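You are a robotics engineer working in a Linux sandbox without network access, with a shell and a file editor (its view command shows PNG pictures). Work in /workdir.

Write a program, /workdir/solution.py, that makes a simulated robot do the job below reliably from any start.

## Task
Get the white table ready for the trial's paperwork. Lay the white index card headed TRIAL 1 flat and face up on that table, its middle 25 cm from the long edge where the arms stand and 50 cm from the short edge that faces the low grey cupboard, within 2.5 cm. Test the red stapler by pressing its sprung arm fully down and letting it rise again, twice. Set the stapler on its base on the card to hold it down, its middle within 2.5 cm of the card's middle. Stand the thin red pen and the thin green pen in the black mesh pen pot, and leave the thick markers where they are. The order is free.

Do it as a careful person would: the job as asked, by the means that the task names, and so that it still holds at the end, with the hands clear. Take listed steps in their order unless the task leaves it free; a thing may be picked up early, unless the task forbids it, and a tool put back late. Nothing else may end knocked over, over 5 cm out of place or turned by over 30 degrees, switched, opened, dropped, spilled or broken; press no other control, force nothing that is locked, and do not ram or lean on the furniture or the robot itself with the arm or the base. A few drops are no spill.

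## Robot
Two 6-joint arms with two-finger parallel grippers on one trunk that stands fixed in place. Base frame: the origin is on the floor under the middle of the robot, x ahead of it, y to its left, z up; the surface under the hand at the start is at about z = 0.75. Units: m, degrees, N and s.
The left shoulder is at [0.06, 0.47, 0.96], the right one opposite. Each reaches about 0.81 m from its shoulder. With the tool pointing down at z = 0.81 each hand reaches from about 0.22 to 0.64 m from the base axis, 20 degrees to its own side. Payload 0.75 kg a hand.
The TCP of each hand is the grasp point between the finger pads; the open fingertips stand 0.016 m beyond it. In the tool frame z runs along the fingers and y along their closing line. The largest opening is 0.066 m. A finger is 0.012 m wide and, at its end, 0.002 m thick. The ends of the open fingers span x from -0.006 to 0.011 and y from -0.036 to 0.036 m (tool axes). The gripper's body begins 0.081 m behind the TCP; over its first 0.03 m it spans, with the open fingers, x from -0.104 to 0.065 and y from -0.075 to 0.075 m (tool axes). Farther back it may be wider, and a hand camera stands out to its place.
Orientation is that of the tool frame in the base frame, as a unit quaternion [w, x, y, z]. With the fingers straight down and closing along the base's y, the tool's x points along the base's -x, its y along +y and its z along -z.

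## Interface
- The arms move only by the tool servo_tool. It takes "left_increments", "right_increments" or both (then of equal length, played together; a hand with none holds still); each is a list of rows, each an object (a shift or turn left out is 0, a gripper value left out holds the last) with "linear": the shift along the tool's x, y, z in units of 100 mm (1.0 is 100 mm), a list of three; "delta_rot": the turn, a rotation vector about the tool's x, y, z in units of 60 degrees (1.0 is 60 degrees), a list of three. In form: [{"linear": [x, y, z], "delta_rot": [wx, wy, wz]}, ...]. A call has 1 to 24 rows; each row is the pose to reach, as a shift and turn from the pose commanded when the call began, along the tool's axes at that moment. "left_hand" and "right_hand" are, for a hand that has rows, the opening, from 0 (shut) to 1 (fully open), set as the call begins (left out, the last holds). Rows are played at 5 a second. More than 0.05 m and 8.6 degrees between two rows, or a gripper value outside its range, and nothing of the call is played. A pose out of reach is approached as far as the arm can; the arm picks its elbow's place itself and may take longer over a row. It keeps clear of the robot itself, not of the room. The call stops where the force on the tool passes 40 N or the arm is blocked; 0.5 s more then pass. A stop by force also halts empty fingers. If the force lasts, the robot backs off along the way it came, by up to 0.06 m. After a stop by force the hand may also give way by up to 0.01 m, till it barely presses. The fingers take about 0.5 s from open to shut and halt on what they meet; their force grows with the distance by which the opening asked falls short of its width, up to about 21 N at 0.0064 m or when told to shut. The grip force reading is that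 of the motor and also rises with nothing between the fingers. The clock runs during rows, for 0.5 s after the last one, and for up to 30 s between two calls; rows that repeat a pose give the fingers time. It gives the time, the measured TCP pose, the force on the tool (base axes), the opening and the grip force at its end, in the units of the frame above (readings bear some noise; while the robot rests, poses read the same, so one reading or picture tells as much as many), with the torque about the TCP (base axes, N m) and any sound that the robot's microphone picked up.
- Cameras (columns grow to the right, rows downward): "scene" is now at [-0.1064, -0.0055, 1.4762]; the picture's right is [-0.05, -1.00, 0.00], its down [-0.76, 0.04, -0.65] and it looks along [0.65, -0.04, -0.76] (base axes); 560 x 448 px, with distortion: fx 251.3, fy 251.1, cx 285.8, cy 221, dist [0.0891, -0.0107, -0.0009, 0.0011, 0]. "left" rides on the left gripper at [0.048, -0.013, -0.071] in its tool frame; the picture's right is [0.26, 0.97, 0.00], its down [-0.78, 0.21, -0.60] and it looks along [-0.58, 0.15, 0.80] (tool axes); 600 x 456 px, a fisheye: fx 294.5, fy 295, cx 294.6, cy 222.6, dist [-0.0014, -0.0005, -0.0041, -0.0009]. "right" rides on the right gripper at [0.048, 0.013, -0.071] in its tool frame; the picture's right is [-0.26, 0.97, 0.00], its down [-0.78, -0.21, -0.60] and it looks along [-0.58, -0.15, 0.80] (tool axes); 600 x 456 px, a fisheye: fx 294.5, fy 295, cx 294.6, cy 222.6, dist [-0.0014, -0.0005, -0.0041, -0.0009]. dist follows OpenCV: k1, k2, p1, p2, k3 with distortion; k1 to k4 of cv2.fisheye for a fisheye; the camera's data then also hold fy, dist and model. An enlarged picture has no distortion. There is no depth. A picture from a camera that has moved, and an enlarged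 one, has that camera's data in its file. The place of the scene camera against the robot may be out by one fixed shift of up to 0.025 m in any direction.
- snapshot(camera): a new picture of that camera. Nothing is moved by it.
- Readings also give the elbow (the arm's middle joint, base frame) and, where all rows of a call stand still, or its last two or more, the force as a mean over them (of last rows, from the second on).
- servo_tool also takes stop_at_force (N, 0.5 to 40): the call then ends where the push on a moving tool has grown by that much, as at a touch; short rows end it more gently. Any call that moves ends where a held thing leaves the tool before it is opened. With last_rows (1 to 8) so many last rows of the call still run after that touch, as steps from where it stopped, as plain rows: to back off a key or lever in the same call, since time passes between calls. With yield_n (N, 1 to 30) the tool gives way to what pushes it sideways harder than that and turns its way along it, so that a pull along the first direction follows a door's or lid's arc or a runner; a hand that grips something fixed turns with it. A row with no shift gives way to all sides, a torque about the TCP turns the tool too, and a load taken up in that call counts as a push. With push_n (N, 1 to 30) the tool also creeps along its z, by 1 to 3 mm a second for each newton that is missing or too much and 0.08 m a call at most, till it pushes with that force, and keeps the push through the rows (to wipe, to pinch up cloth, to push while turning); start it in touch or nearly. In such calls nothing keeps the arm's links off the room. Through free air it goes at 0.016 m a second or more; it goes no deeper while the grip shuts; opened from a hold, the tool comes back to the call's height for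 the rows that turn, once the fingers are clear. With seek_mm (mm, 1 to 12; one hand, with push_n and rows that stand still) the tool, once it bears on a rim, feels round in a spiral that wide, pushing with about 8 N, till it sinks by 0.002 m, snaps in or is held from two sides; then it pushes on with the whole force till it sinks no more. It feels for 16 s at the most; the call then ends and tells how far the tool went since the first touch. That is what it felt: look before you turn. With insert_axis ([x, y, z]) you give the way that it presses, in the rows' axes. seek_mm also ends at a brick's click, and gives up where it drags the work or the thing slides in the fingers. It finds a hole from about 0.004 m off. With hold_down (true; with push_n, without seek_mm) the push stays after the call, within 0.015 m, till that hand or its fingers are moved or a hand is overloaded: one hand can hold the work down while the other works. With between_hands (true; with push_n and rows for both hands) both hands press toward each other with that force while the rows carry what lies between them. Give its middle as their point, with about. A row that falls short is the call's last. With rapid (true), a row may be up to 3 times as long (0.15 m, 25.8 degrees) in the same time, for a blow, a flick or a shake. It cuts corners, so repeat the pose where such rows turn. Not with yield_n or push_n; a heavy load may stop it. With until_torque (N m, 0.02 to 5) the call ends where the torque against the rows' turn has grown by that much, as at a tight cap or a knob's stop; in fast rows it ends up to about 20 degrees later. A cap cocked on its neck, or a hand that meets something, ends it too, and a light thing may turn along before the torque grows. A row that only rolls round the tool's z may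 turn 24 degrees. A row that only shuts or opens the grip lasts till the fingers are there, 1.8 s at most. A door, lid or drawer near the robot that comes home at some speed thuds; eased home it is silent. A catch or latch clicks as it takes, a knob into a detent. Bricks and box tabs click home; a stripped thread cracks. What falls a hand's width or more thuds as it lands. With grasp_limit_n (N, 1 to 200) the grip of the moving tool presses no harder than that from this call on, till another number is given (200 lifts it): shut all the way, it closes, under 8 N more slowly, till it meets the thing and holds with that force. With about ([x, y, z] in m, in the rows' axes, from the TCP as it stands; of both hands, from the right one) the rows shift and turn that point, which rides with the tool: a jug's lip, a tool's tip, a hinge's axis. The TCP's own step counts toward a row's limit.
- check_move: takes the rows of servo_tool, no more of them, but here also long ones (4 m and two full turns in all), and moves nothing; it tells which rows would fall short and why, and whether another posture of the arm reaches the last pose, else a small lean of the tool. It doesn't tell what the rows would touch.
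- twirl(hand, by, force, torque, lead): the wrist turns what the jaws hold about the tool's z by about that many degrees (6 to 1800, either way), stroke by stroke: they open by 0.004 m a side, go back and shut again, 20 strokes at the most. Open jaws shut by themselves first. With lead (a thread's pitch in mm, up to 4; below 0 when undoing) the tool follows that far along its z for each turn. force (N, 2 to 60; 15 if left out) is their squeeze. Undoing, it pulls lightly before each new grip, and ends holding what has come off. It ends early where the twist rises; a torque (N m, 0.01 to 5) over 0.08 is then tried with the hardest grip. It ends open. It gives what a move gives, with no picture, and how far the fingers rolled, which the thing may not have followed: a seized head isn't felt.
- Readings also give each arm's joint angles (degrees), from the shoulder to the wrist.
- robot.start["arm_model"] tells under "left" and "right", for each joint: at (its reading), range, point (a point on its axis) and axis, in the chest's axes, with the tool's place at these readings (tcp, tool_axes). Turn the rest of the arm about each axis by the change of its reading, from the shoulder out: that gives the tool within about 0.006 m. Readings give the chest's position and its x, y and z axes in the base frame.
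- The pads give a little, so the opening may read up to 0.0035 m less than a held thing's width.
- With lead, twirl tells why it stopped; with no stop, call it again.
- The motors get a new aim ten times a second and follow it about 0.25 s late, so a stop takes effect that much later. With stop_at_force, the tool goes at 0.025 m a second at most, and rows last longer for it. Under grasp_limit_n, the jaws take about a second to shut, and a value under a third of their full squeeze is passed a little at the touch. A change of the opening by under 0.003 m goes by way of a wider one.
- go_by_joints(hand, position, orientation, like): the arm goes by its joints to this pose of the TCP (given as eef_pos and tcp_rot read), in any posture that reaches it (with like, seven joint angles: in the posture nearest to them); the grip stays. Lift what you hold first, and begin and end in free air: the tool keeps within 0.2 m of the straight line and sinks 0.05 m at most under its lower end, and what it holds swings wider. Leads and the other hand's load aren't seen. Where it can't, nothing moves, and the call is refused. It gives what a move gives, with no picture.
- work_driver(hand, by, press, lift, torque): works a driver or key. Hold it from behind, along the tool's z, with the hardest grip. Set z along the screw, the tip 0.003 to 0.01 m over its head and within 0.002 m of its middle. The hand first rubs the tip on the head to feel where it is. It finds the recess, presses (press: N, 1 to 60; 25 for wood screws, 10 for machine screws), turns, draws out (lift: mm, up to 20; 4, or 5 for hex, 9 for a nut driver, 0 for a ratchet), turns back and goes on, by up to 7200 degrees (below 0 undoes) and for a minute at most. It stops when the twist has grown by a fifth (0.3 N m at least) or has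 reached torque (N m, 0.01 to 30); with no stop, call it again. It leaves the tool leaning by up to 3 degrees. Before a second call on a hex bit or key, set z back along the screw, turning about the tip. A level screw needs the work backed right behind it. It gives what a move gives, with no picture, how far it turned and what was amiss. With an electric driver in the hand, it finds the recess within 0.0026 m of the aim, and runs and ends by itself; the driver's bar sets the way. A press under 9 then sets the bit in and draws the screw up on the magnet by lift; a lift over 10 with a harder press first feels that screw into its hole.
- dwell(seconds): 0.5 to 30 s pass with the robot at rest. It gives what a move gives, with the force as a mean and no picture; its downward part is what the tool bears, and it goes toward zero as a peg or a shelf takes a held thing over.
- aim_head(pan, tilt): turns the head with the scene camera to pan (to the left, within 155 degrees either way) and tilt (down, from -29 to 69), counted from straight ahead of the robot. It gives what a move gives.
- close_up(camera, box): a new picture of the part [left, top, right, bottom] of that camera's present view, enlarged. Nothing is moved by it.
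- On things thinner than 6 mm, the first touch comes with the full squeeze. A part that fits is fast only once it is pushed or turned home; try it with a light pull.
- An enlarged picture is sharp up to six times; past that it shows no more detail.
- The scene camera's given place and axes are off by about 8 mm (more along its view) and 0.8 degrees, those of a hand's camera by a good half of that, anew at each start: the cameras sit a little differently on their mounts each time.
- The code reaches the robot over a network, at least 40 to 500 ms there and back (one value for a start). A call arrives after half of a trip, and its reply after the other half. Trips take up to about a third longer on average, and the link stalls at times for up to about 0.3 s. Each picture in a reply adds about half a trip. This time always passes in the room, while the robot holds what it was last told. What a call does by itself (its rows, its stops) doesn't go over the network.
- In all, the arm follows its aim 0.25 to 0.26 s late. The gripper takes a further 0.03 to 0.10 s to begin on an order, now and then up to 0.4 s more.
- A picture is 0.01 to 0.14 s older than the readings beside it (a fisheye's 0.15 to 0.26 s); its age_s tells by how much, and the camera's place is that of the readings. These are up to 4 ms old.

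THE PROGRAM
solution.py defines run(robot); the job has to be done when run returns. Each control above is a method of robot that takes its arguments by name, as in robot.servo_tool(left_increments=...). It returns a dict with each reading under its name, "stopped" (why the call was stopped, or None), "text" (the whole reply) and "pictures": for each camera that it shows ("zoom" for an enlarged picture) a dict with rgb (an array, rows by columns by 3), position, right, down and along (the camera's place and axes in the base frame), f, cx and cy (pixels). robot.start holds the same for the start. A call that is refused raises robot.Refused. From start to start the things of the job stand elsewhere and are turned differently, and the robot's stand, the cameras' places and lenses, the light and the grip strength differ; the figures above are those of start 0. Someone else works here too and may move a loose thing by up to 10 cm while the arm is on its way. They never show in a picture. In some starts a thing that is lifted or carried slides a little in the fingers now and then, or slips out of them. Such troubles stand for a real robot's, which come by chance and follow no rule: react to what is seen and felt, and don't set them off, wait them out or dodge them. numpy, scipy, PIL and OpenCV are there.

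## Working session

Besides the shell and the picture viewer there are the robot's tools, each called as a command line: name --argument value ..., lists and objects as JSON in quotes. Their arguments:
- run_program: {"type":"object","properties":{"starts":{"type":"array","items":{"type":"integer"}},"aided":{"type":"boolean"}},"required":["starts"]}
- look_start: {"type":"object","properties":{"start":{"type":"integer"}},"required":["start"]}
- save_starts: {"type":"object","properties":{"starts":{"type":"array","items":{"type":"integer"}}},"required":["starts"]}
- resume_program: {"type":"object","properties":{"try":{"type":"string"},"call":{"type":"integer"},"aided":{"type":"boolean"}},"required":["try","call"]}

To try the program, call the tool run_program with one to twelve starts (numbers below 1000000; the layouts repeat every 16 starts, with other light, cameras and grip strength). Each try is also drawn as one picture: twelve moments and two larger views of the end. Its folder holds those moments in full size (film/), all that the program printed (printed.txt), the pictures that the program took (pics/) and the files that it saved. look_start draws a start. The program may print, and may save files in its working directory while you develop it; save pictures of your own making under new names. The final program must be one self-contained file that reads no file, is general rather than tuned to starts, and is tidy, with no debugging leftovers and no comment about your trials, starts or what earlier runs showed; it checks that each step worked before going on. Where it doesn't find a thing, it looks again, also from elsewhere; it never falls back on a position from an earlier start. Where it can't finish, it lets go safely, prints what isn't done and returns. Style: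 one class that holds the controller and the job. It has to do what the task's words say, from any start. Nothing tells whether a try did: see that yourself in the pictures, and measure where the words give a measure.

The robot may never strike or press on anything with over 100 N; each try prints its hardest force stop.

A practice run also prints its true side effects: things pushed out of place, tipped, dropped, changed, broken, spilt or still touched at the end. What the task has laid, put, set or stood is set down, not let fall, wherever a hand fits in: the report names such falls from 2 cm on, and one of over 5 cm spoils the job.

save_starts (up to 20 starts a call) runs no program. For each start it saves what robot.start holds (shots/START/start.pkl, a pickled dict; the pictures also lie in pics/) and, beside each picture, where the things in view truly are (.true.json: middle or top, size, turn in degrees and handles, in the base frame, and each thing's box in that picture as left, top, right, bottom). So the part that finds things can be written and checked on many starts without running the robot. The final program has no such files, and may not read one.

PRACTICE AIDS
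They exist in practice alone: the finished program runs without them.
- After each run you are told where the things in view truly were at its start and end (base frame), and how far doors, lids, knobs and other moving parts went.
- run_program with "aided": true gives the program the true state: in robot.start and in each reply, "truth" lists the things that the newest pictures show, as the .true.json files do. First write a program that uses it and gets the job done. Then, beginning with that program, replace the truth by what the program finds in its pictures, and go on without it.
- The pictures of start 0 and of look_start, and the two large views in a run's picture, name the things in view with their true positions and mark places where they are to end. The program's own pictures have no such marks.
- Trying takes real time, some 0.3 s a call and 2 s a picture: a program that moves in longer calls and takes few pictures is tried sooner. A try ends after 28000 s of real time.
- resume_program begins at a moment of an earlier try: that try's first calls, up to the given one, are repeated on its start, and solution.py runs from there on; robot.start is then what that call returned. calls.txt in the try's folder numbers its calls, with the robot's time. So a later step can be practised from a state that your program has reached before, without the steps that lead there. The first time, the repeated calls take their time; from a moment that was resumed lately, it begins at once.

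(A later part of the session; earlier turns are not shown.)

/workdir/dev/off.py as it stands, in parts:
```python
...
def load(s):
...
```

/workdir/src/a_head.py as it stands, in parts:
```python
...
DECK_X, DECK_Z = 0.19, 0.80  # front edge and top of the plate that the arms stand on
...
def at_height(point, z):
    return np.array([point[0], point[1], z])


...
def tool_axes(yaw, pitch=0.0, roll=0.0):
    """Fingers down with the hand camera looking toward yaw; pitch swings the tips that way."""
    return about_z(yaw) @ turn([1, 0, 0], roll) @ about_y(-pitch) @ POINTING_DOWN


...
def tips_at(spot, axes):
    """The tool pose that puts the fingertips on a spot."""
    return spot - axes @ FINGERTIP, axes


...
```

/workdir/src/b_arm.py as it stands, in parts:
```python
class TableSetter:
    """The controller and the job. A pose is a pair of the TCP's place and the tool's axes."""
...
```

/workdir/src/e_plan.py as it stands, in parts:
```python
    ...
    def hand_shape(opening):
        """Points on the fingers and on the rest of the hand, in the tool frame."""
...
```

```bash
cd /workdir && cat > dev/t20.py <<'E'
exec(open('/workdir/dev/lib.py').read())
import re
D=pickle.load(open('runs/011_start9/deck.pkl','rb'))
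def dist(P): 
    d=np.c_[P[:,0]-DECK_X,P[:,2]-DECK_Z]
    return np.where((d>0).any(1),np.linalg.norm(np.maximum(d,0),axis=1),d.max(1))
rows=[]
for o,spot,yaw,pitch,zs,text in D:
    m=re.search(r'\(row (\d+): ([^;]*); short by ([\d.]+)',text)
    if m and 'body' not in m[2]: continue
    z=zs[int(m[1])-1]+float(m[3]) if m else .72
    S=TableSetter.hand_shape(o); p,a=tips_at(at_height(spot,z),tool_axes(yaw,pitch)); P=p+S@a.T; d=dist(P); k=d.argmin()
    rows.append((bool(m),round(d[k]*1000),o,round(spot[0],3),round(spot[1],2),round(z,3),round(yaw),int(pitch),(S[k]*1000).round().astype(int).tolist(),(P[k,::2]*1000).round().tolist()))
for r in sorted(rows): 
    if r[0] or r[1]<30: print(*r)
E
python3 dev/t20.py
```

```text
False -6 0.036 0.29 0.23 0.72 -64 42 [35, -75, -110] [176.0, 794.0]
False -2 0.036 0.205 0.02 0.72 -135 42 [0, -21, 16] [188.0, 723.0]
False 0 0.036 0.2 0.2 0.72 -162 30 [0, -21, 16] [190.0, 722.0]
False 2 0.066 0.211 -0.07 0.72 -154 42 [0, -36, 16] [192.0, 723.0]
False 3 0.036 0.253 0.02 0.72 -80 -15 [-35, -75, -81] [191.0, 803.0]
False 3 0.036 0.272 0.22 0.72 -109 -15 [-35, -75, -81] [181.0, 803.0]
False 3 0.036 0.273 0.13 0.72 50 15 [65, 35, -81] [193.0, 798.0]
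False 6 0.036 0.236 0.22 0.72 -41 -15 [30, -51, -48] [196.0, 788.0]
False 7 0.036 0.241 0.18 0.72 -117 30 [0, -75, -81] [194.0, 807.0]
False 7 0.066 0.216 0.04 0.72 -156 30 [0, -36, 16] [197.0, 722.0]
False 10 0.036 0.257 0.22 0.72 -69 0 [30, -51, -48] [200.0, 784.0]
False 13 0.066 0.271 0.18 0.72 -96 15 [35, -75, -81] [202.0, 806.0]
False 16 0.036 0.279 0.08 0.72 -91 15 [35, -75, -81] [205.0, 806.0]
False 17 0.036 0.22 0.12 0.72 -151 42 [0, -21, 16] [207.0, 723.0]
False 17 0.036 0.228 0.07 0.72 35 -30 [30, 51, -48] [207.0, 788.0]
False 18 0.036 0.251 -0.01 0.72 -114 42 [0, -75, -81] [208.0, 795.0]
False 20 0.036 0.227 0.05 0.72 -163 15 [-15, -51, -48] [210.0, 787.0]
False 22 0.066 0.241 0.08 0.72 12 -15 [58, 0, -61] [211.0, 808.0]
False 25 0.066 0.263 0.19 0.72 56 -30 [30, 66, -48] [215.0, 788.0]
False 29 0.036 0.266 0.09 0.72 45 -15 [35, 75, -81] [210.0, 821.0]
False 29 0.036 0.267 0.2 0.72 -113 42 [-35, -75, -81] [212.0, 819.0]
True -4 0.036 0.211 0.13 0.725 -21 -15 [30, -51, -48] [186.0, 793.0]
True -1 0.036 0.249 0.05 0.765 44 30 [25, 44, -32] [189.0, 797.0]
True 3 0.036 0.212 0.15 0.798 -49 0 [10, -21, 16] [193.0, 798.0]
True 4 0.036 0.232 0.1 0.778 -96 42 [25, -44, -32] [194.0, 800.0]
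True 6 0.036 0.235 0.25 0.779 56 15 [20, 36, -16] [192.0, 806.0]
True 8 0.066 0.229 -0.03 0.78 -15 15 [20, -51, -16] [193.0, 807.0]
True 11 0.036 0.25 0.0 0.746 -75 0 [30, -51, -48] [195.0, 810.0]
True 11 0.036 0.256 0.24 0.758 -85 30 [30, -51, -48] [201.0, 801.0]
True 13 0.036 0.213 0.13 0.804 -6 30 [15, -28, 0] [193.0, 813.0]
True 14 0.036 0.228 -0.01 0.801 29 30 [15, 28, 0] [200.0, 810.0]
True 14 0.066 0.244 0.25 0.795 -128 -15 [-4, -44, 0] [202.0, 808.0]
True 16 0.036 0.225 0.15 0.807 47 30 [15, 28, 0] [192.0, 816.0]
True 16 0.036 0.239 0.07 0.796 55 30 [20, 36, -16] [193.0, 816.0]
True 16 0.066 0.252 -0.03 0.795 -49 30 [20, -51, -16] [195.0, 815.0]
True 20 0.036 0.245 0.09 0.787 11 30 [25, 44, -32] [196.0, 819.0]
True 20 0.066 0.238 0.24 0.815 54 42 [15, 44, 0] [192.0, 820.0]
True 21 0.066 0.207 0.07 0.82 1 42 [10, 36, 16] [202.0, 817.0]
True 22 0.036 0.285 0.03 0.757 -146 -15 [-104, -35, -81] [157.0, 822.0]
True 22 0.066 0.254 0.13 0.807 40 42 [20, 51, -16] [196.0, 821.0]
True 23 0.036 0.21 0.16 0.826 43 42 [10, 21, 16] [193.0, 823.0]
True 23 0.036 0.237 0.16 0.807 -6 42 [20, -36, -16] [201.0, 821.0]
True 23 0.036 0.245 0.05 0.807 -27 42 [20, -36, -16] [200.0, 821.0]
True 23 0.066 0.218 0.1 0.826 -31 42 [10, -36, 16] [196.0, 823.0]
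True 25 0.066 0.208 0.04 0.828 31 30 [10, 33, 16] [187.0, 826.0]
True 25 0.066 0.243 0.22 0.807 6 42 [20, 51, -16] [205.0, 821.0]
True 26 0.036 0.237 0.22 0.804 -160 -30 [-4, -28, 0] [212.0, 813.0]
True 26 0.036 0.25 0.11 0.807 25 42 [20, 36, -16] [205.0, 821.0]
True 26 0.036 0.257 -0.01 0.796 -161 -30 [-104, -35, -81] [111.0, 826.0]
True 26 0.036 0.266 0.12 0.796 -163 -30 [-104, -35, -81] [119.0, 826.0]
True 26 0.066 0.267 0.2 0.796 -138 -30 [-104, -35, -81] [137.0, 826.0]
True 27 0.036 0.262 0.13 0.787 -12 30 [58, 0, -61] [179.0, 827.0]
True 27 0.066 0.272 0.07 0.805 17 42 [58, 0, -61] [185.0, 827.0]
True 29 0.036 0.252 0.0 0.807 -15 42 [58, 0, -61] [165.0, 829.0]
True 38 0.066 0.201 0.17 0.839 55 15 [10, 33, 16] [171.0, 838.0]
```

```bash
cd /workdir && cat > dev/dig.py <<'E'
import re,sys,glob
for f in sorted(sum((glob.glob(f'/workdir/runs/{a}/out.txt') for a in sys.argv[1:]),[]),key=lambda f:int(re.search(r'start(\d+)',f)[1])):
    print('==',f.split('/')[-2]); L=open(f).read().split('\n'); peak=0
    for i,l in enumerate(L):
        s=re.sub(r' +',' ',l)
        m=re.match(r'> approach \{hand=(\w).*? (.*) joints=.*\} (\w+)',l)
        if m: print(' ',m[3],m[1],re.sub(r'opening=\S+ ?|point_','',m[2]),end=';')
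        elif l.startswith('   hang'): print('\n    ',re.sub(r'\[[^\]]*\] TRUE-plan','TRUE-plan',s))
        elif l.startswith('!') and not L[i-1].startswith('!'):
            print('\n    ',s,*[re.sub(r'\{.*score=|\}| +',' ',x)[6:] for x in L[i-4:i] if x.startswith('   find') and 'confirm' in l])
        elif 'REFUSED' in l or 'Traceback' in l or 'left the tool' in l: print('\n    ',s[:150])
        m=re.search(r' F \[(.*?)\]',l)
        if m: peak=max(peak,sum(x*x for x in eval(m[1]))**.5)
    print(f'\n   peak {peak:.0f} N',L[-2])
E
python3 dev/dig.py '010_start[04567]' 010_start10 | cut -c1-260
```

```text
== 010_start0
  red l lean=42 way=1 down=True cost=1.704;
      hang [-3.6 4.6 -2.8] fit 1.40 TRUE-plan [-2.3 4.6 -2.7] TRUE-seen [-0.8 2.7 0.3] [0.895, 1.037]
  green l lean=15 way=1 down=True cost=1.402;
      hang [-3.7 4.6 -2.9] fit 1.43 TRUE-plan [-2.9 6.8 -2.2] TRUE-seen [-0.3 3.5 0.8] [0.895, 1.037]
  stapler r cost=0.706;  stapler r cost=1.587;  card l cost=1.174;  stapler r cost=2.790;
   peak 29 N cpu 49.701892740999995
== 010_start4
  red l lean=15 way=1 down=False cost=2.973;
      hang [4.7 4.3 0.2] fit 1.43 TRUE-plan [-1.1 8.6 0.9] TRUE-seen [-2.4 5.1 0.9] [0.899, 1.042]
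  green r cost=0.661;
     ! carry the fingers missed the green pen
  green l lean=42 way=1 down=False cost=8.251;
      hang None fit 0.50 TRUE-plan [ 0.9 4.2 -1.4] TRUE-seen [ 4.4 -9.8 -2.9] [0.897, 1.039]
  stapler r cost=0.843;
     ! confirm the stapler is not seen where it was stapler glance eye 1.47 None  stapler confirm eye 0.94  0.871  ERR [-9.6 -7.2] 173
  stapler r cost=0.844;  card r cost=1.784;  card r cost=1.784;  card r cost=1.784;  card r cost=1.784;  card l cost=1.479;
     ! slide_card the table was not felt
  card l cost=1.479;
     ! slide_card the table was not felt

   peak 32 N cpu 104.45041797500001
== 010_start5
  red l lean=42 way=1 down=False cost=4.978;
      hang [4.3 4.7 0.2] fit 1.40 TRUE-plan [-2.1 0.7 2.9] TRUE-seen [-3.7 -1.1 2.9] [0.902, 1.044]
  green l lean=30 way=-1 down=False cost=4.595;
      hang [-1. 2.7 0. ] fit 1.36 TRUE-plan [-2.1 5.3 -4. ] TRUE-seen [-1.7 4.2 -4. ] [0.898, 1.041]
  stapler r cost=2.096;  stapler r cost=3.457;  card l cost=0.560;
     ! weigh_card_down no way was found to carry the stapler

     ! weigh_card_down no way was found to carry the stapler

     ! weigh_card_down no way was found to carry the stapler

     ! weigh_card_down no way was found to carry the stapler

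     ! weigh_card_down no way was found to carry the stapler

     ! weigh_card_down no way was found to carry the stapler

   peak 29 N cpu 79.121706215
== 010_start6
  red l lean=30 way=1 down=False cost=2.681;
     ! pot_pen the fingers missed the red pen
  red l lean=30 way=1 down=False cost=2.601;
      hang [ 5.2 2.9 -5.9] fit 1.17 TRUE-plan [ 1. -3.8 -1.5] TRUE-seen [-1.2 -5. 4.5] [0.897, 1.039]
  green l lean=42 way=1 down=False cost=3.065;
      hang [-0.1 0.1 0. ] fit 1.39 TRUE-plan [-0. 0.8 -0.7] TRUE-seen [ 1. -0.9 -0.7] [0.9, 1.042]
  stapler r cost=0.203;  card l cost=1.159;  card l cost=0.466;  stapler r cost=1.835;
     ! confirm the stapler is not seen where it was stapler glance eye 1.47 None  stapler confirm eye 0.9  0.846  ERR [ 9.5 10.9] -177
  stapler r cost=1.841;
   peak 29 N cpu 62.414317302
== 010_start7
  red l lean=15 way=-1 down=False cost=2.694;
     ! pot_pen the fingers missed the red pen
  red l lean=15 way=-1 down=False cost=2.860;
      REFUSED go_by_joints it found no way there; nothing moved

      hang [ 9.2 -11.7 -5.2] fit 1.41 TRUE-plan [ 8. -9.8 -2.3] TRUE-seen [ 4.3 -5. 3.4] [0.895, 1.036]
  green r cost=0.672;  green l lean=42 way=1 down=False cost=2.722;
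      hang [ 1.8 -2.3 -3. ] fit 1.39 TRUE-plan [ 3. -1.3 -1.6] TRUE-seen [ 2.3 -0.4 1.4] [0.896, 1.038]
  stapler r cost=0.235;  card l cost=2.992;  card r cost=0.801;  stapler r cost=3.058;
   peak 29 N cpu 67.017054191
== 010_start10
  red l lean=0 way=-1 down=True cost=1.285;
      hang [ 4.7 5. -8.8] fit 1.28 TRUE-plan [-5.5 3.1 1.4] TRUE-seen [-7.4 1. 10.4] [0.9, 1.042]
  green r cost=1.073;  green l lean=0 way=-1 down=True cost=3.205;
      hang [-8.9 -9.4 -2.1] fit 0.96 TRUE-plan [-6.5 3.6 6. ] TRUE-seen [-2.3 5.6 8.7] [0.903, 1.045]
  stapler r cost=0.195;  card l cost=6.807;  card r cost=0.439;  stapler r cost=1.114;
   peak 25 N cpu 59.95341171
```

```bash
cd /workdir && cat build.sh && cat dev/ed.py && wc -l src/*.py && cat src/a_head.py src/b_arm.py
```

```text
#!/bin/sh
cd /workdir; cat src/a_head.py src/b_arm.py src/c_see.py src/d_cal.py src/e_plan.py src/f_job.py > solution.py
[ "$1" = final ] || cat dev/debug.py >> solution.py
python3 -c "import ast;ast.parse(open('solution.py').read())" && wc -l solution.py
def sub(f,a,b,n=1):
    f='/workdir/'+f; s=open(f).read(); assert a in s,(f,a); open(f,'w').write(s.replace(a,b,n))
def cut(f,a,b,new=''):
    f='/workdir/'+f; s=open(f).read(); i=s.index(a); k=s.index(b,i) if b else len(s); open(f,'w').write(s[:i]+new+s[k:])
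A,B,C,D,E,F=('src/'+n+'.py' for n in 'a_head b_arm c_see d_cal e_plan f_job'.split())
  257 src/a_head.py
  140 src/b_arm.py
  306 src/c_see.py
  181 src/d_cal.py
  111 src/e_plan.py
  323 src/f_job.py
 1318 total
"""Gets the white table ready: pens into the pot, card to its place, stapler tested and set on it.

The head camera is first calibrated against the fingertips. Its pictures are laid onto the table
plane as a chart, in which the things and the free room are found. The job is a loop that looks,
does the next step that is still missing and looks again. Lengths are in m, angles in degrees.
"""
from collections import Counter
from functools import partial
from itertools import product
from types import SimpleNamespace as Record

import cv2
import numpy as np
from scipy.ndimage import map_coordinates
from scipy.optimize import least_squares
from scipy.spatial.transform import Rotation

UP = np.array([0.0, 0.0, 1.0])

# The robot.
HANDS = ("left", "right")
SIDE = {"left": 1.0, "right": -1.0}
SHOULDER = {hand: np.array([0.06, 0.47 * SIDE[hand], 0.96]) for hand in HANDS}
UPPER_ARM = np.array([0.0596, 0.0, 0.3])
FOREARM, WRIST_TO_TCP, WRIST_REACH = 0.3, 0.1997, 0.586
JOINT_RANGE = np.array([[-100, -70, 15, -160, -97, -168], [120, 66, 168, 160, 120, 168]])
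PARKED = np.array([0.0, -35.0, 105.0, 0.0, 100.0, 0.0])
LEANING_FORWARD = np.array([35.0, 15.0, 65.0, 0.0, 100.0, 35.0])
REACHING_DOWN = np.array([40.0, 45.0, 75.0, 0.0, 60.0, 40.0])
POINTING_DOWN = np.diag([-1.0, 1.0, -1.0])
FULL_OPENING = 0.066
FINGERTIP = np.array([0.005, 0.0, 0.016])  # middle of the tip's edge, tool frame
TIP_CORNER = np.array([0.010, 0.0, 0.014])  # its end on the side of the hand camera, as pictures show it
OPEN_CORNERS = TIP_CORNER + np.array([[0.0, 0.034, 0.0], [0.0, -0.034, 0.0]])
HAND_CAMERA = np.array([0.048, 0.0, -0.071])
DECK_X, DECK_Z = 0.19, 0.80  # front edge and top of the plate that the arms stand on
SHOWING_POSES = (  # x, y, way and amount of lean in which the left hand shows its tips to the head
    (0.25, 0.30, 150, 30), (0.25, 0.30, -90, 55), (0.48, 0.28, -60, 80), (0.42, 0.20, -120, 30), (0.25, 0.10, 180, 45),
    (0.46, 0.02, -70, 55), (0.26, 0.02, -60, 80), (0.28, 0.14, 10, 85), (0.34, 0.02, 0, 0), (0.48, 0.28, 0, 0))
LAG = np.array([[0.25, 0.9, 0.8], [-0.15, -0.55, 0.0]])  # of the three big joints, turning back and on
LAG_PER_REACH = np.array([[0.0, 3.4, 0.0], [0.0, 1.6, 0.0]])

# The job.
TABLE_Z, FLAT_Z, CLUTTER_Z, TRAVEL_Z = 0.75, 0.785, 0.88, 0.96
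FREE_DEPTH = 0.50  # the hands keep within this distance of the long edge
FROM_LONG_EDGE, FROM_SHORT_EDGE = 0.25, 0.50
NAMES = {"red": "red pen", "green": "green pen", "pot": "pen pot", "stapler": "stapler", "card": "card"}
PEN_COLOURS = ("red", "green")
PEN_LENGTH, PEN_RADIUS = 0.142, 0.005
PEN_BARREL, PEN_SLEEVE = (-0.0625, 0.019), (0.019, 0.052)  # along the pen, from its middle
POT_RADIUS, POT_HEIGHT, POT_FLOOR = 0.040, 0.098, 0.005
POT_WITH_PENS = np.array([(radius * np.cos(angle), radius * np.sin(angle), z) for angle in np.arange(12) * np.pi / 6
                          for radius, z in ((0.045, 0.0), (0.065, 0.12), (0.045, 0.15))])
CARD_SIZE = (0.076, 0.127)
CARD_RULES = 0.0256 - 0.0084 * np.arange(5)  # ruled lines, from the middle away from the heading
STAPLER_ARM, STAPLER_BASE = (  # corners of their outlines, with x toward the hinge
    np.array([(x, side * y, z) for x, y, z in corners for side in (-1, 1)]) / 1000
    for corners in (((-67, 9.5, 46), (-60, 16, 47), (-40, 9, 56), (-22, 18.5, 49), (67.5, 15, 31.5), (65, 14, 44)),
                    ((-75, 10, 2), (-66, 19, 2), (70, 18, 2))))
STAPLER_THUMB, STAPLER_STROKE = np.array([-0.040, 0.0, 0.056]), 0.016
STAPLER_SHAPE = np.vstack([STAPLER_ARM, STAPLER_BASE])
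PEN_SHAPE = np.linspace([-PEN_LENGTH / 2, 0, PEN_RADIUS], [PEN_LENGTH / 2, 0, PEN_RADIUS], 9)
PEN_GRIP = 0.043  # from the pen's middle toward the end that stays on top
PEN_OPENING = 0.036
BOXES = {"red": (0.076, 0.012, 0.016), "green": (0.076, 0.012, 0.016), "stapler": (0.08, 0.023, 0.066)}
MOST_TRIES = 6

# The charts.
CELL = 0.001
WORK_AREA = (0.12, 0.86, -0.56, 0.76)  # x from, x to, y from, y to


def turn(axis, degrees):
    return Rotation.from_rotvec(np.radians(degrees) * np.asarray(axis, float)).as_matrix()


def about_y(degrees):
    c, s = np.cos(np.radians(degrees)), np.sin(np.radians(degrees))
    return np.array([[c, 0, s], [0, 1, 0], [-s, 0, c]])


def about_z(degrees):
    c, s = np.cos(np.radians(degrees)), np.sin(np.radians(degrees))
    return np.array([[c, -s, 0], [s, c, 0], [0, 0, 1]])


def heading(degrees):
    return about_z(degrees)[:, 0]


def bearing(vector):
    return np.degrees(np.arctan2(vector[1], vector[0]))


def wrapped(degrees):
    return (degrees + 180) % 360 - 180


def apart(a, b):
    """Level distance between points."""
    return np.linalg.norm((np.asarray(a) - b)[..., :2], axis=-1)


def at_height(point, z):
    return np.array([point[0], point[1], z])


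def grid(xs, ys, zs):
    return np.array(list(product(xs, ys, zs)), float)


def placed(thing, points):
    """Points in a thing's own frame, given in the base frame."""
    return thing.at + np.asarray(points) @ about_z(thing.yaw).T


def seen_from(thing, points):
    """Points of the base frame, given in a thing's own frame."""
    return (np.asarray(points) - thing.at) @ about_z(thing.yaw)


def gap_between(points, others):
    return np.linalg.norm(np.reshape(points, (-1, 1, 3)) - others, axis=-1).min()


def tool_axes(yaw, pitch=0.0, roll=0.0):
    """Fingers down with the hand camera looking toward yaw; pitch swings the tips that way."""
    return about_z(yaw) @ turn([1, 0, 0], roll) @ about_y(-pitch) @ POINTING_DOWN


def between(start, end, step, degrees=7.0):
    """Poses along the straight way after start, up to end."""
    shift = end[0] - start[0]
    swing = Rotation.from_matrix(start[1].T @ end[1]).as_rotvec(degrees=True)
    count = int(max(np.linalg.norm(shift) / step, np.linalg.norm(swing) / degrees)) + 1
    return [(start[0] + share * shift, start[1] @ turn(swing, share)) for share in np.arange(1, count + 1) / count]


def shifted(pose, shift):
    return pose[0] + shift, pose[1]


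def tips_at(spot, axes):
    """The tool pose that puts the fingertips on a spot."""
    return spot - axes @ FINGERTIP, axes


def tips_of(pose):
    return pose[0] + pose[1] @ FINGERTIP


def wrist_of(hand, pose):
    return pose[0] - WRIST_TO_TCP * pose[1][:, 2] - SHOULDER[hand]


def pose_of(hand, joints):
    swing, lift, bend, roll, pitch, spin = joints
    upper = about_z(-SIDE[hand] * swing) @ about_y(lift)
    fore = upper @ about_y(bend)
    axes = fore @ about_z(-SIDE[hand] * roll) @ about_y(pitch) @ about_z(-SIDE[hand] * spin)
    return SHOULDER[hand] + upper @ UPPER_ARM + FOREARM * fore[:, 2] + WRIST_TO_TCP * axes[:, 2], axes


def postures(hand, pose):
    """The joint angles for a pose, with the wrist either way round."""
    wrist, upper = wrist_of(hand, pose), np.linalg.norm(UPPER_ARM)
    reach = np.clip(np.linalg.norm(wrist), 0.05, upper + FOREARM - 1e-6)
    crank, slope = bearing(UPPER_ARM[[2, 0]]), bearing([wrist[2], np.hypot(*wrist[:2])])
    bend = crank + np.degrees(np.arccos((reach ** 2 - upper ** 2 - FOREARM ** 2) / (2 * upper * FOREARM)))
    lift = slope - crank - np.degrees(np.arccos((reach ** 2 + upper ** 2 - FOREARM ** 2) / (2 * upper * reach)))
    rest = (about_z(bearing(wrist)) @ about_y(lift + bend)).T @ pose[1]
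    roll, spin = bearing(rest[:, 2]), bearing([-rest[2, 0], rest[2, 1]])
    pitch = np.degrees(np.arccos(np.clip(rest[2, 2], -1, 1)))
    both = [[bearing(wrist), lift, bend, roll, pitch, spin], [bearing(wrist), lift, bend, roll + 180, -pitch, spin + 180]]
    return wrapped(np.array(both) * [-SIDE[hand], 1, 1, -SIDE[hand], 1, -SIDE[hand]])


def nearest_posture(hand, pose, joints):
    return min(postures(hand, pose), key=lambda posture: abs(wrapped(posture - joints)).sum())


def true_pose(hand, read, joints, error):
    """A read pose, put right for the arm's six joint offsets and the shift of its base."""
    plain, corrected = pose_of(hand, joints), pose_of(hand, joints + error[:6])
    return read[0] + corrected[0] - plain[0] + error[6:], corrected[1] @ plain[1].T @ read[1]


def project(view, points):
    """Pixels at which a view shows points of the base frame."""
    x, y, z = np.moveaxis((np.asarray(points) - view.eye) @ view.axes, -1, 0)
    k = view.dist
    if view.fisheye:
        radius = np.hypot(x, y) + 1e-9
        angle = np.minimum(np.arctan2(radius, z), 1.5)
        scale = angle * np.polyval([k[3], k[2], k[1], k[0], 1], angle ** 2) / radius
        u, v = x * scale, y * scale
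    else:
        x, y = x / np.maximum(z, 1e-3), y / np.maximum(z, 1e-3)
        r2 = np.minimum(x * x + y * y, 5)
        scale = np.polyval([k[4], k[1], k[0], 1], r2)
        u = x * scale + 2 * k[2] * x * y + k[3] * (r2 + 2 * x * x)
        v = y * scale + 2 * k[3] * x * y + k[2] * (r2 + 2 * y * y)
    return np.stack([u, v], -1) * view.focal + view.centre


def morph(mask, operation, cells):
    kernel = cv2.getStructuringElement(cv2.MORPH_ELLIPSE, (cells, cells))
    return cv2.morphologyEx(mask.astype(np.uint8), operation, kernel) > 0


def blurred(layer, cells):
    return cv2.GaussianBlur(layer.astype(np.float32), (0, 0), cells)


def cells_of(chart, points):
    """Where points appear in a chart: along the line of sight, down on the table."""
    rays = np.asarray(points) - chart.eye
    ground = chart.eye[:2] + rays[..., :2] * (chart.eye[2] - TABLE_Z) / np.maximum(-rays[..., 2:], 1e-3)
    return (ground - chart.origin) / CELL


def points_of(chart, cells, z):
    """The points at height z that appear in these cells."""
    ground = chart.origin + np.asarray(cells) * CELL
    level = chart.eye[:2] + (ground - chart.eye[:2]) * (chart.eye[2] - z) / (chart.eye[2] - TABLE_Z)
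    return np.concatenate([level, np.full(level.shape[:-1] + (1,), z)], -1)


def sample(chart, layer, points):
    where = np.moveaxis(cells_of(chart, points), -1, 0)
    return map_coordinates(layer, where, output=np.float32, order=1)


def blobs(mask, least, most):
    """The cells of each patch whose area lies within the bounds."""
    count, labels, stats, _ = cv2.connectedComponentsWithStats(mask.astype(np.uint8))
    return [np.argwhere(labels == i) for i in range(1, count) if least <= stats[i, 4] <= most]


def main_axis(points):
    middle = points.mean(0)
    return middle, np.linalg.svd(points - middle, full_matrices=False)[2][0]


def climb(score, start, steps):
    """Pattern search for the highest score near start."""
    best, top = np.array(start, float), score(start)
    for scale in (4, 2, 1):
        moves = np.vstack([np.diag(steps), -np.diag(steps)]) * scale
        for _ in range(25):
            scores = [score(best + move) for move in moves]
            if max(scores) <= top:
                break
            best, top = best + moves[np.argmax(scores)], max(scores)
    return best, top




class TableSetter:
    """The controller and the job. A pose is a pair of the TCP's place and the tool's axes."""

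    def __init__(self, robot):
        self.robot = robot
        self.reading = robot.start
        self.overview = None
        self.head_error = np.zeros(6)
        self.arm_error = {hand: np.zeros(9) for hand in HANDS}
        self.lag = {hand: LAG.copy() for hand in HANDS}
        self.command = {hand: self.read_pose(hand) for hand in HANDS}
        self.goal = None
        self.far_x = np.inf
        self.table = None
        self.things = {}
        self.last_card = None
        self.doubted = {}
        self.held = None
        self.put_in = set()
        self.standing = {}
        self.presses = 0

    # ------------------------------------------------------------------ the arms

    def read_pose(self, hand):
        axes = Rotation.from_quat(np.roll(self.reading[f"{hand}_tcp_rot"], -1)).as_matrix()
        return np.array(self.reading[f"{hand}_eef_pos"]), axes

    def read_joints(self, hand):
        return np.delete(self.reading[f"{hand}_joint angles"], 2)

    def pose(self, hand):
        return true_pose(hand, self.read_pose(hand), self.read_joints(hand), self.arm_error[hand])

    def joints(self, hand):
        return self.read_joints(hand) + self.arm_error[hand][:6]

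    def tips(self, hand):
        return tips_of(self.pose(hand))

    def opening(self, hand):
        return self.reading[f"{hand}_grip_width"]

    def upward_force(self, hand):
        return self.reading[f"{hand}_wrist_force"][2]

    def trail(self, hand):
        """How far the tool stays above its command; this grows as it presses down on something."""
        return self.read_pose(hand)[0][2] - self.command[hand][0][2]

    def play(self, hand, commands, opening=None):
        path = [self.command[hand]]
        for command in commands:
            path += between(path[-1], command, 0.045, 8.0)
        for first in range(1, len(path), 24):
            (place, axes), batch = path[first - 1], path[first:first + 24]
            order = {f"{hand}_increments": [
                {"linear": (axes.T @ (pose[0] - place) / 0.1).tolist(),
                 "delta_rot": (Rotation.from_matrix(axes.T @ pose[1]).as_rotvec(degrees=True) / 60).tolist()}
                for pose in batch]}
            if opening is not None:
                order[f"{hand}_hand"] = min(opening / FULL_OPENING, 1.0)
            self.reading = self.robot.servo_tool(**order)
            self.arrived(hand, batch[-1])

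    def arrived(self, hand, command):
        stopped = self.reading["stopped"]
        self.command[hand] = self.read_pose(hand) if stopped else command
        if stopped:
            raise RuntimeError(stopped)

    def grip(self, hand, opening):
        self.play(hand, [self.command[hand]] * 4, opening)

    def nudge(self, hand, shift):
        """Shifts the command as it stands, so that a touch keeps its pressure."""
        path = between(self.command[hand], shifted(self.command[hand], shift), 0.01)
        self.play(hand, path + path[-1:])

    def move(self, hand, poses, step=0.02, opening=None):
        """Goes straight through the poses, leading each big joint by what friction holds it back."""
        path, error = [self.pose(hand)], self.arm_error[hand]
        for pose in poses:
            path += between(path[-1], pose, step)
        reached, ordered = (postures(hand, pose)[0, :3] for pose in (self.read_pose(hand), self.command[hand]))
        joints, ways, commands = self.read_joints(hand), np.zeros(3), []
        for pose in path[1:]:
            joints = nearest_posture(hand, shifted(pose, -error[6:]), joints) - error[:6]
            for j in np.flatnonzero(abs(joints[:3] - reached) > 0.15):
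                ways[j], reached[j] = np.sign(joints[j] - reached[j]), joints[j]
                ordered[j] = joints[j] - self.lag[hand][int(ways[j] > 0), j]
            commands.append(pose_of(hand, np.r_[ordered, joints[3:]]))
        self.play(hand, commands[:1] + commands + commands[-1:], opening)
        lag = (postures(hand, self.read_pose(hand)) - postures(hand, self.command[hand]))[0]
        for j in np.flatnonzero(ways):
            self.lag[hand][int(ways[j] > 0), j] = np.clip(lag[j], -1.5, 4.5)

    def swing(self, hand, joints):
        """Goes through free air to a posture."""
        start, end = self.read_joints(hand), joints - self.arm_error[hand][:6]
        place, axes = pose_of(hand, end)
        try:
            self.reading = self.robot.go_by_joints(
                hand=hand, position=place.tolist(), like=np.insert(end, 2, 0.0).tolist(),
                orientation=np.roll(Rotation.from_matrix(axes).as_quat(), 1).tolist())
            self.arrived(hand, (place, axes))
        except self.robot.Refused:
            count = int(abs(end - start).max() / 4) + 2
            self.play(hand, [pose_of(hand, posture) for posture in np.linspace(start, end, count)[1:]])
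        self.lag[hand] = LAG + LAG_PER_REACH * apart(place, SHOULDER[hand])

    def soft_step(self, hand):
        """A step that changes a touch by a few newtons; the arm is stiffer near its shoulder."""
        return np.clip(0.012 * apart(self.tips(hand), SHOULDER[hand]) ** 2, 0.0012, 0.003)

    def feel_down(self, hand, lowest, firmness=1):
        """Lowers the fingertips in small steps; tells whether they came to rest above lowest."""
        step, history = self.soft_step(hand), []
        for _ in range(60):
            self.nudge(hand, -step * UP)
            height, force = self.tips(hand)[2], self.upward_force(hand)
            if len(history) >= firmness:
                height_before, force_before = history[-firmness]
                if height_before - height < 0.35 * step * firmness and force > force_before + 2 * firmness:
                    return True
            if force > 15 + 5 * firmness:
                return True
            if height < lowest:
                break
            history.append((height, force))
        return False

    def ease_off(self, hand):
        """Takes the pressure off a touch without leaving it."""
        joints = nearest_posture(hand, self.read_pose(hand), self.read_joints(hand))
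        joints[:3] -= [0.6, 0.4] @ self.lag[hand]
        self.play(hand, [pose_of(hand, joints)] * 3)
```

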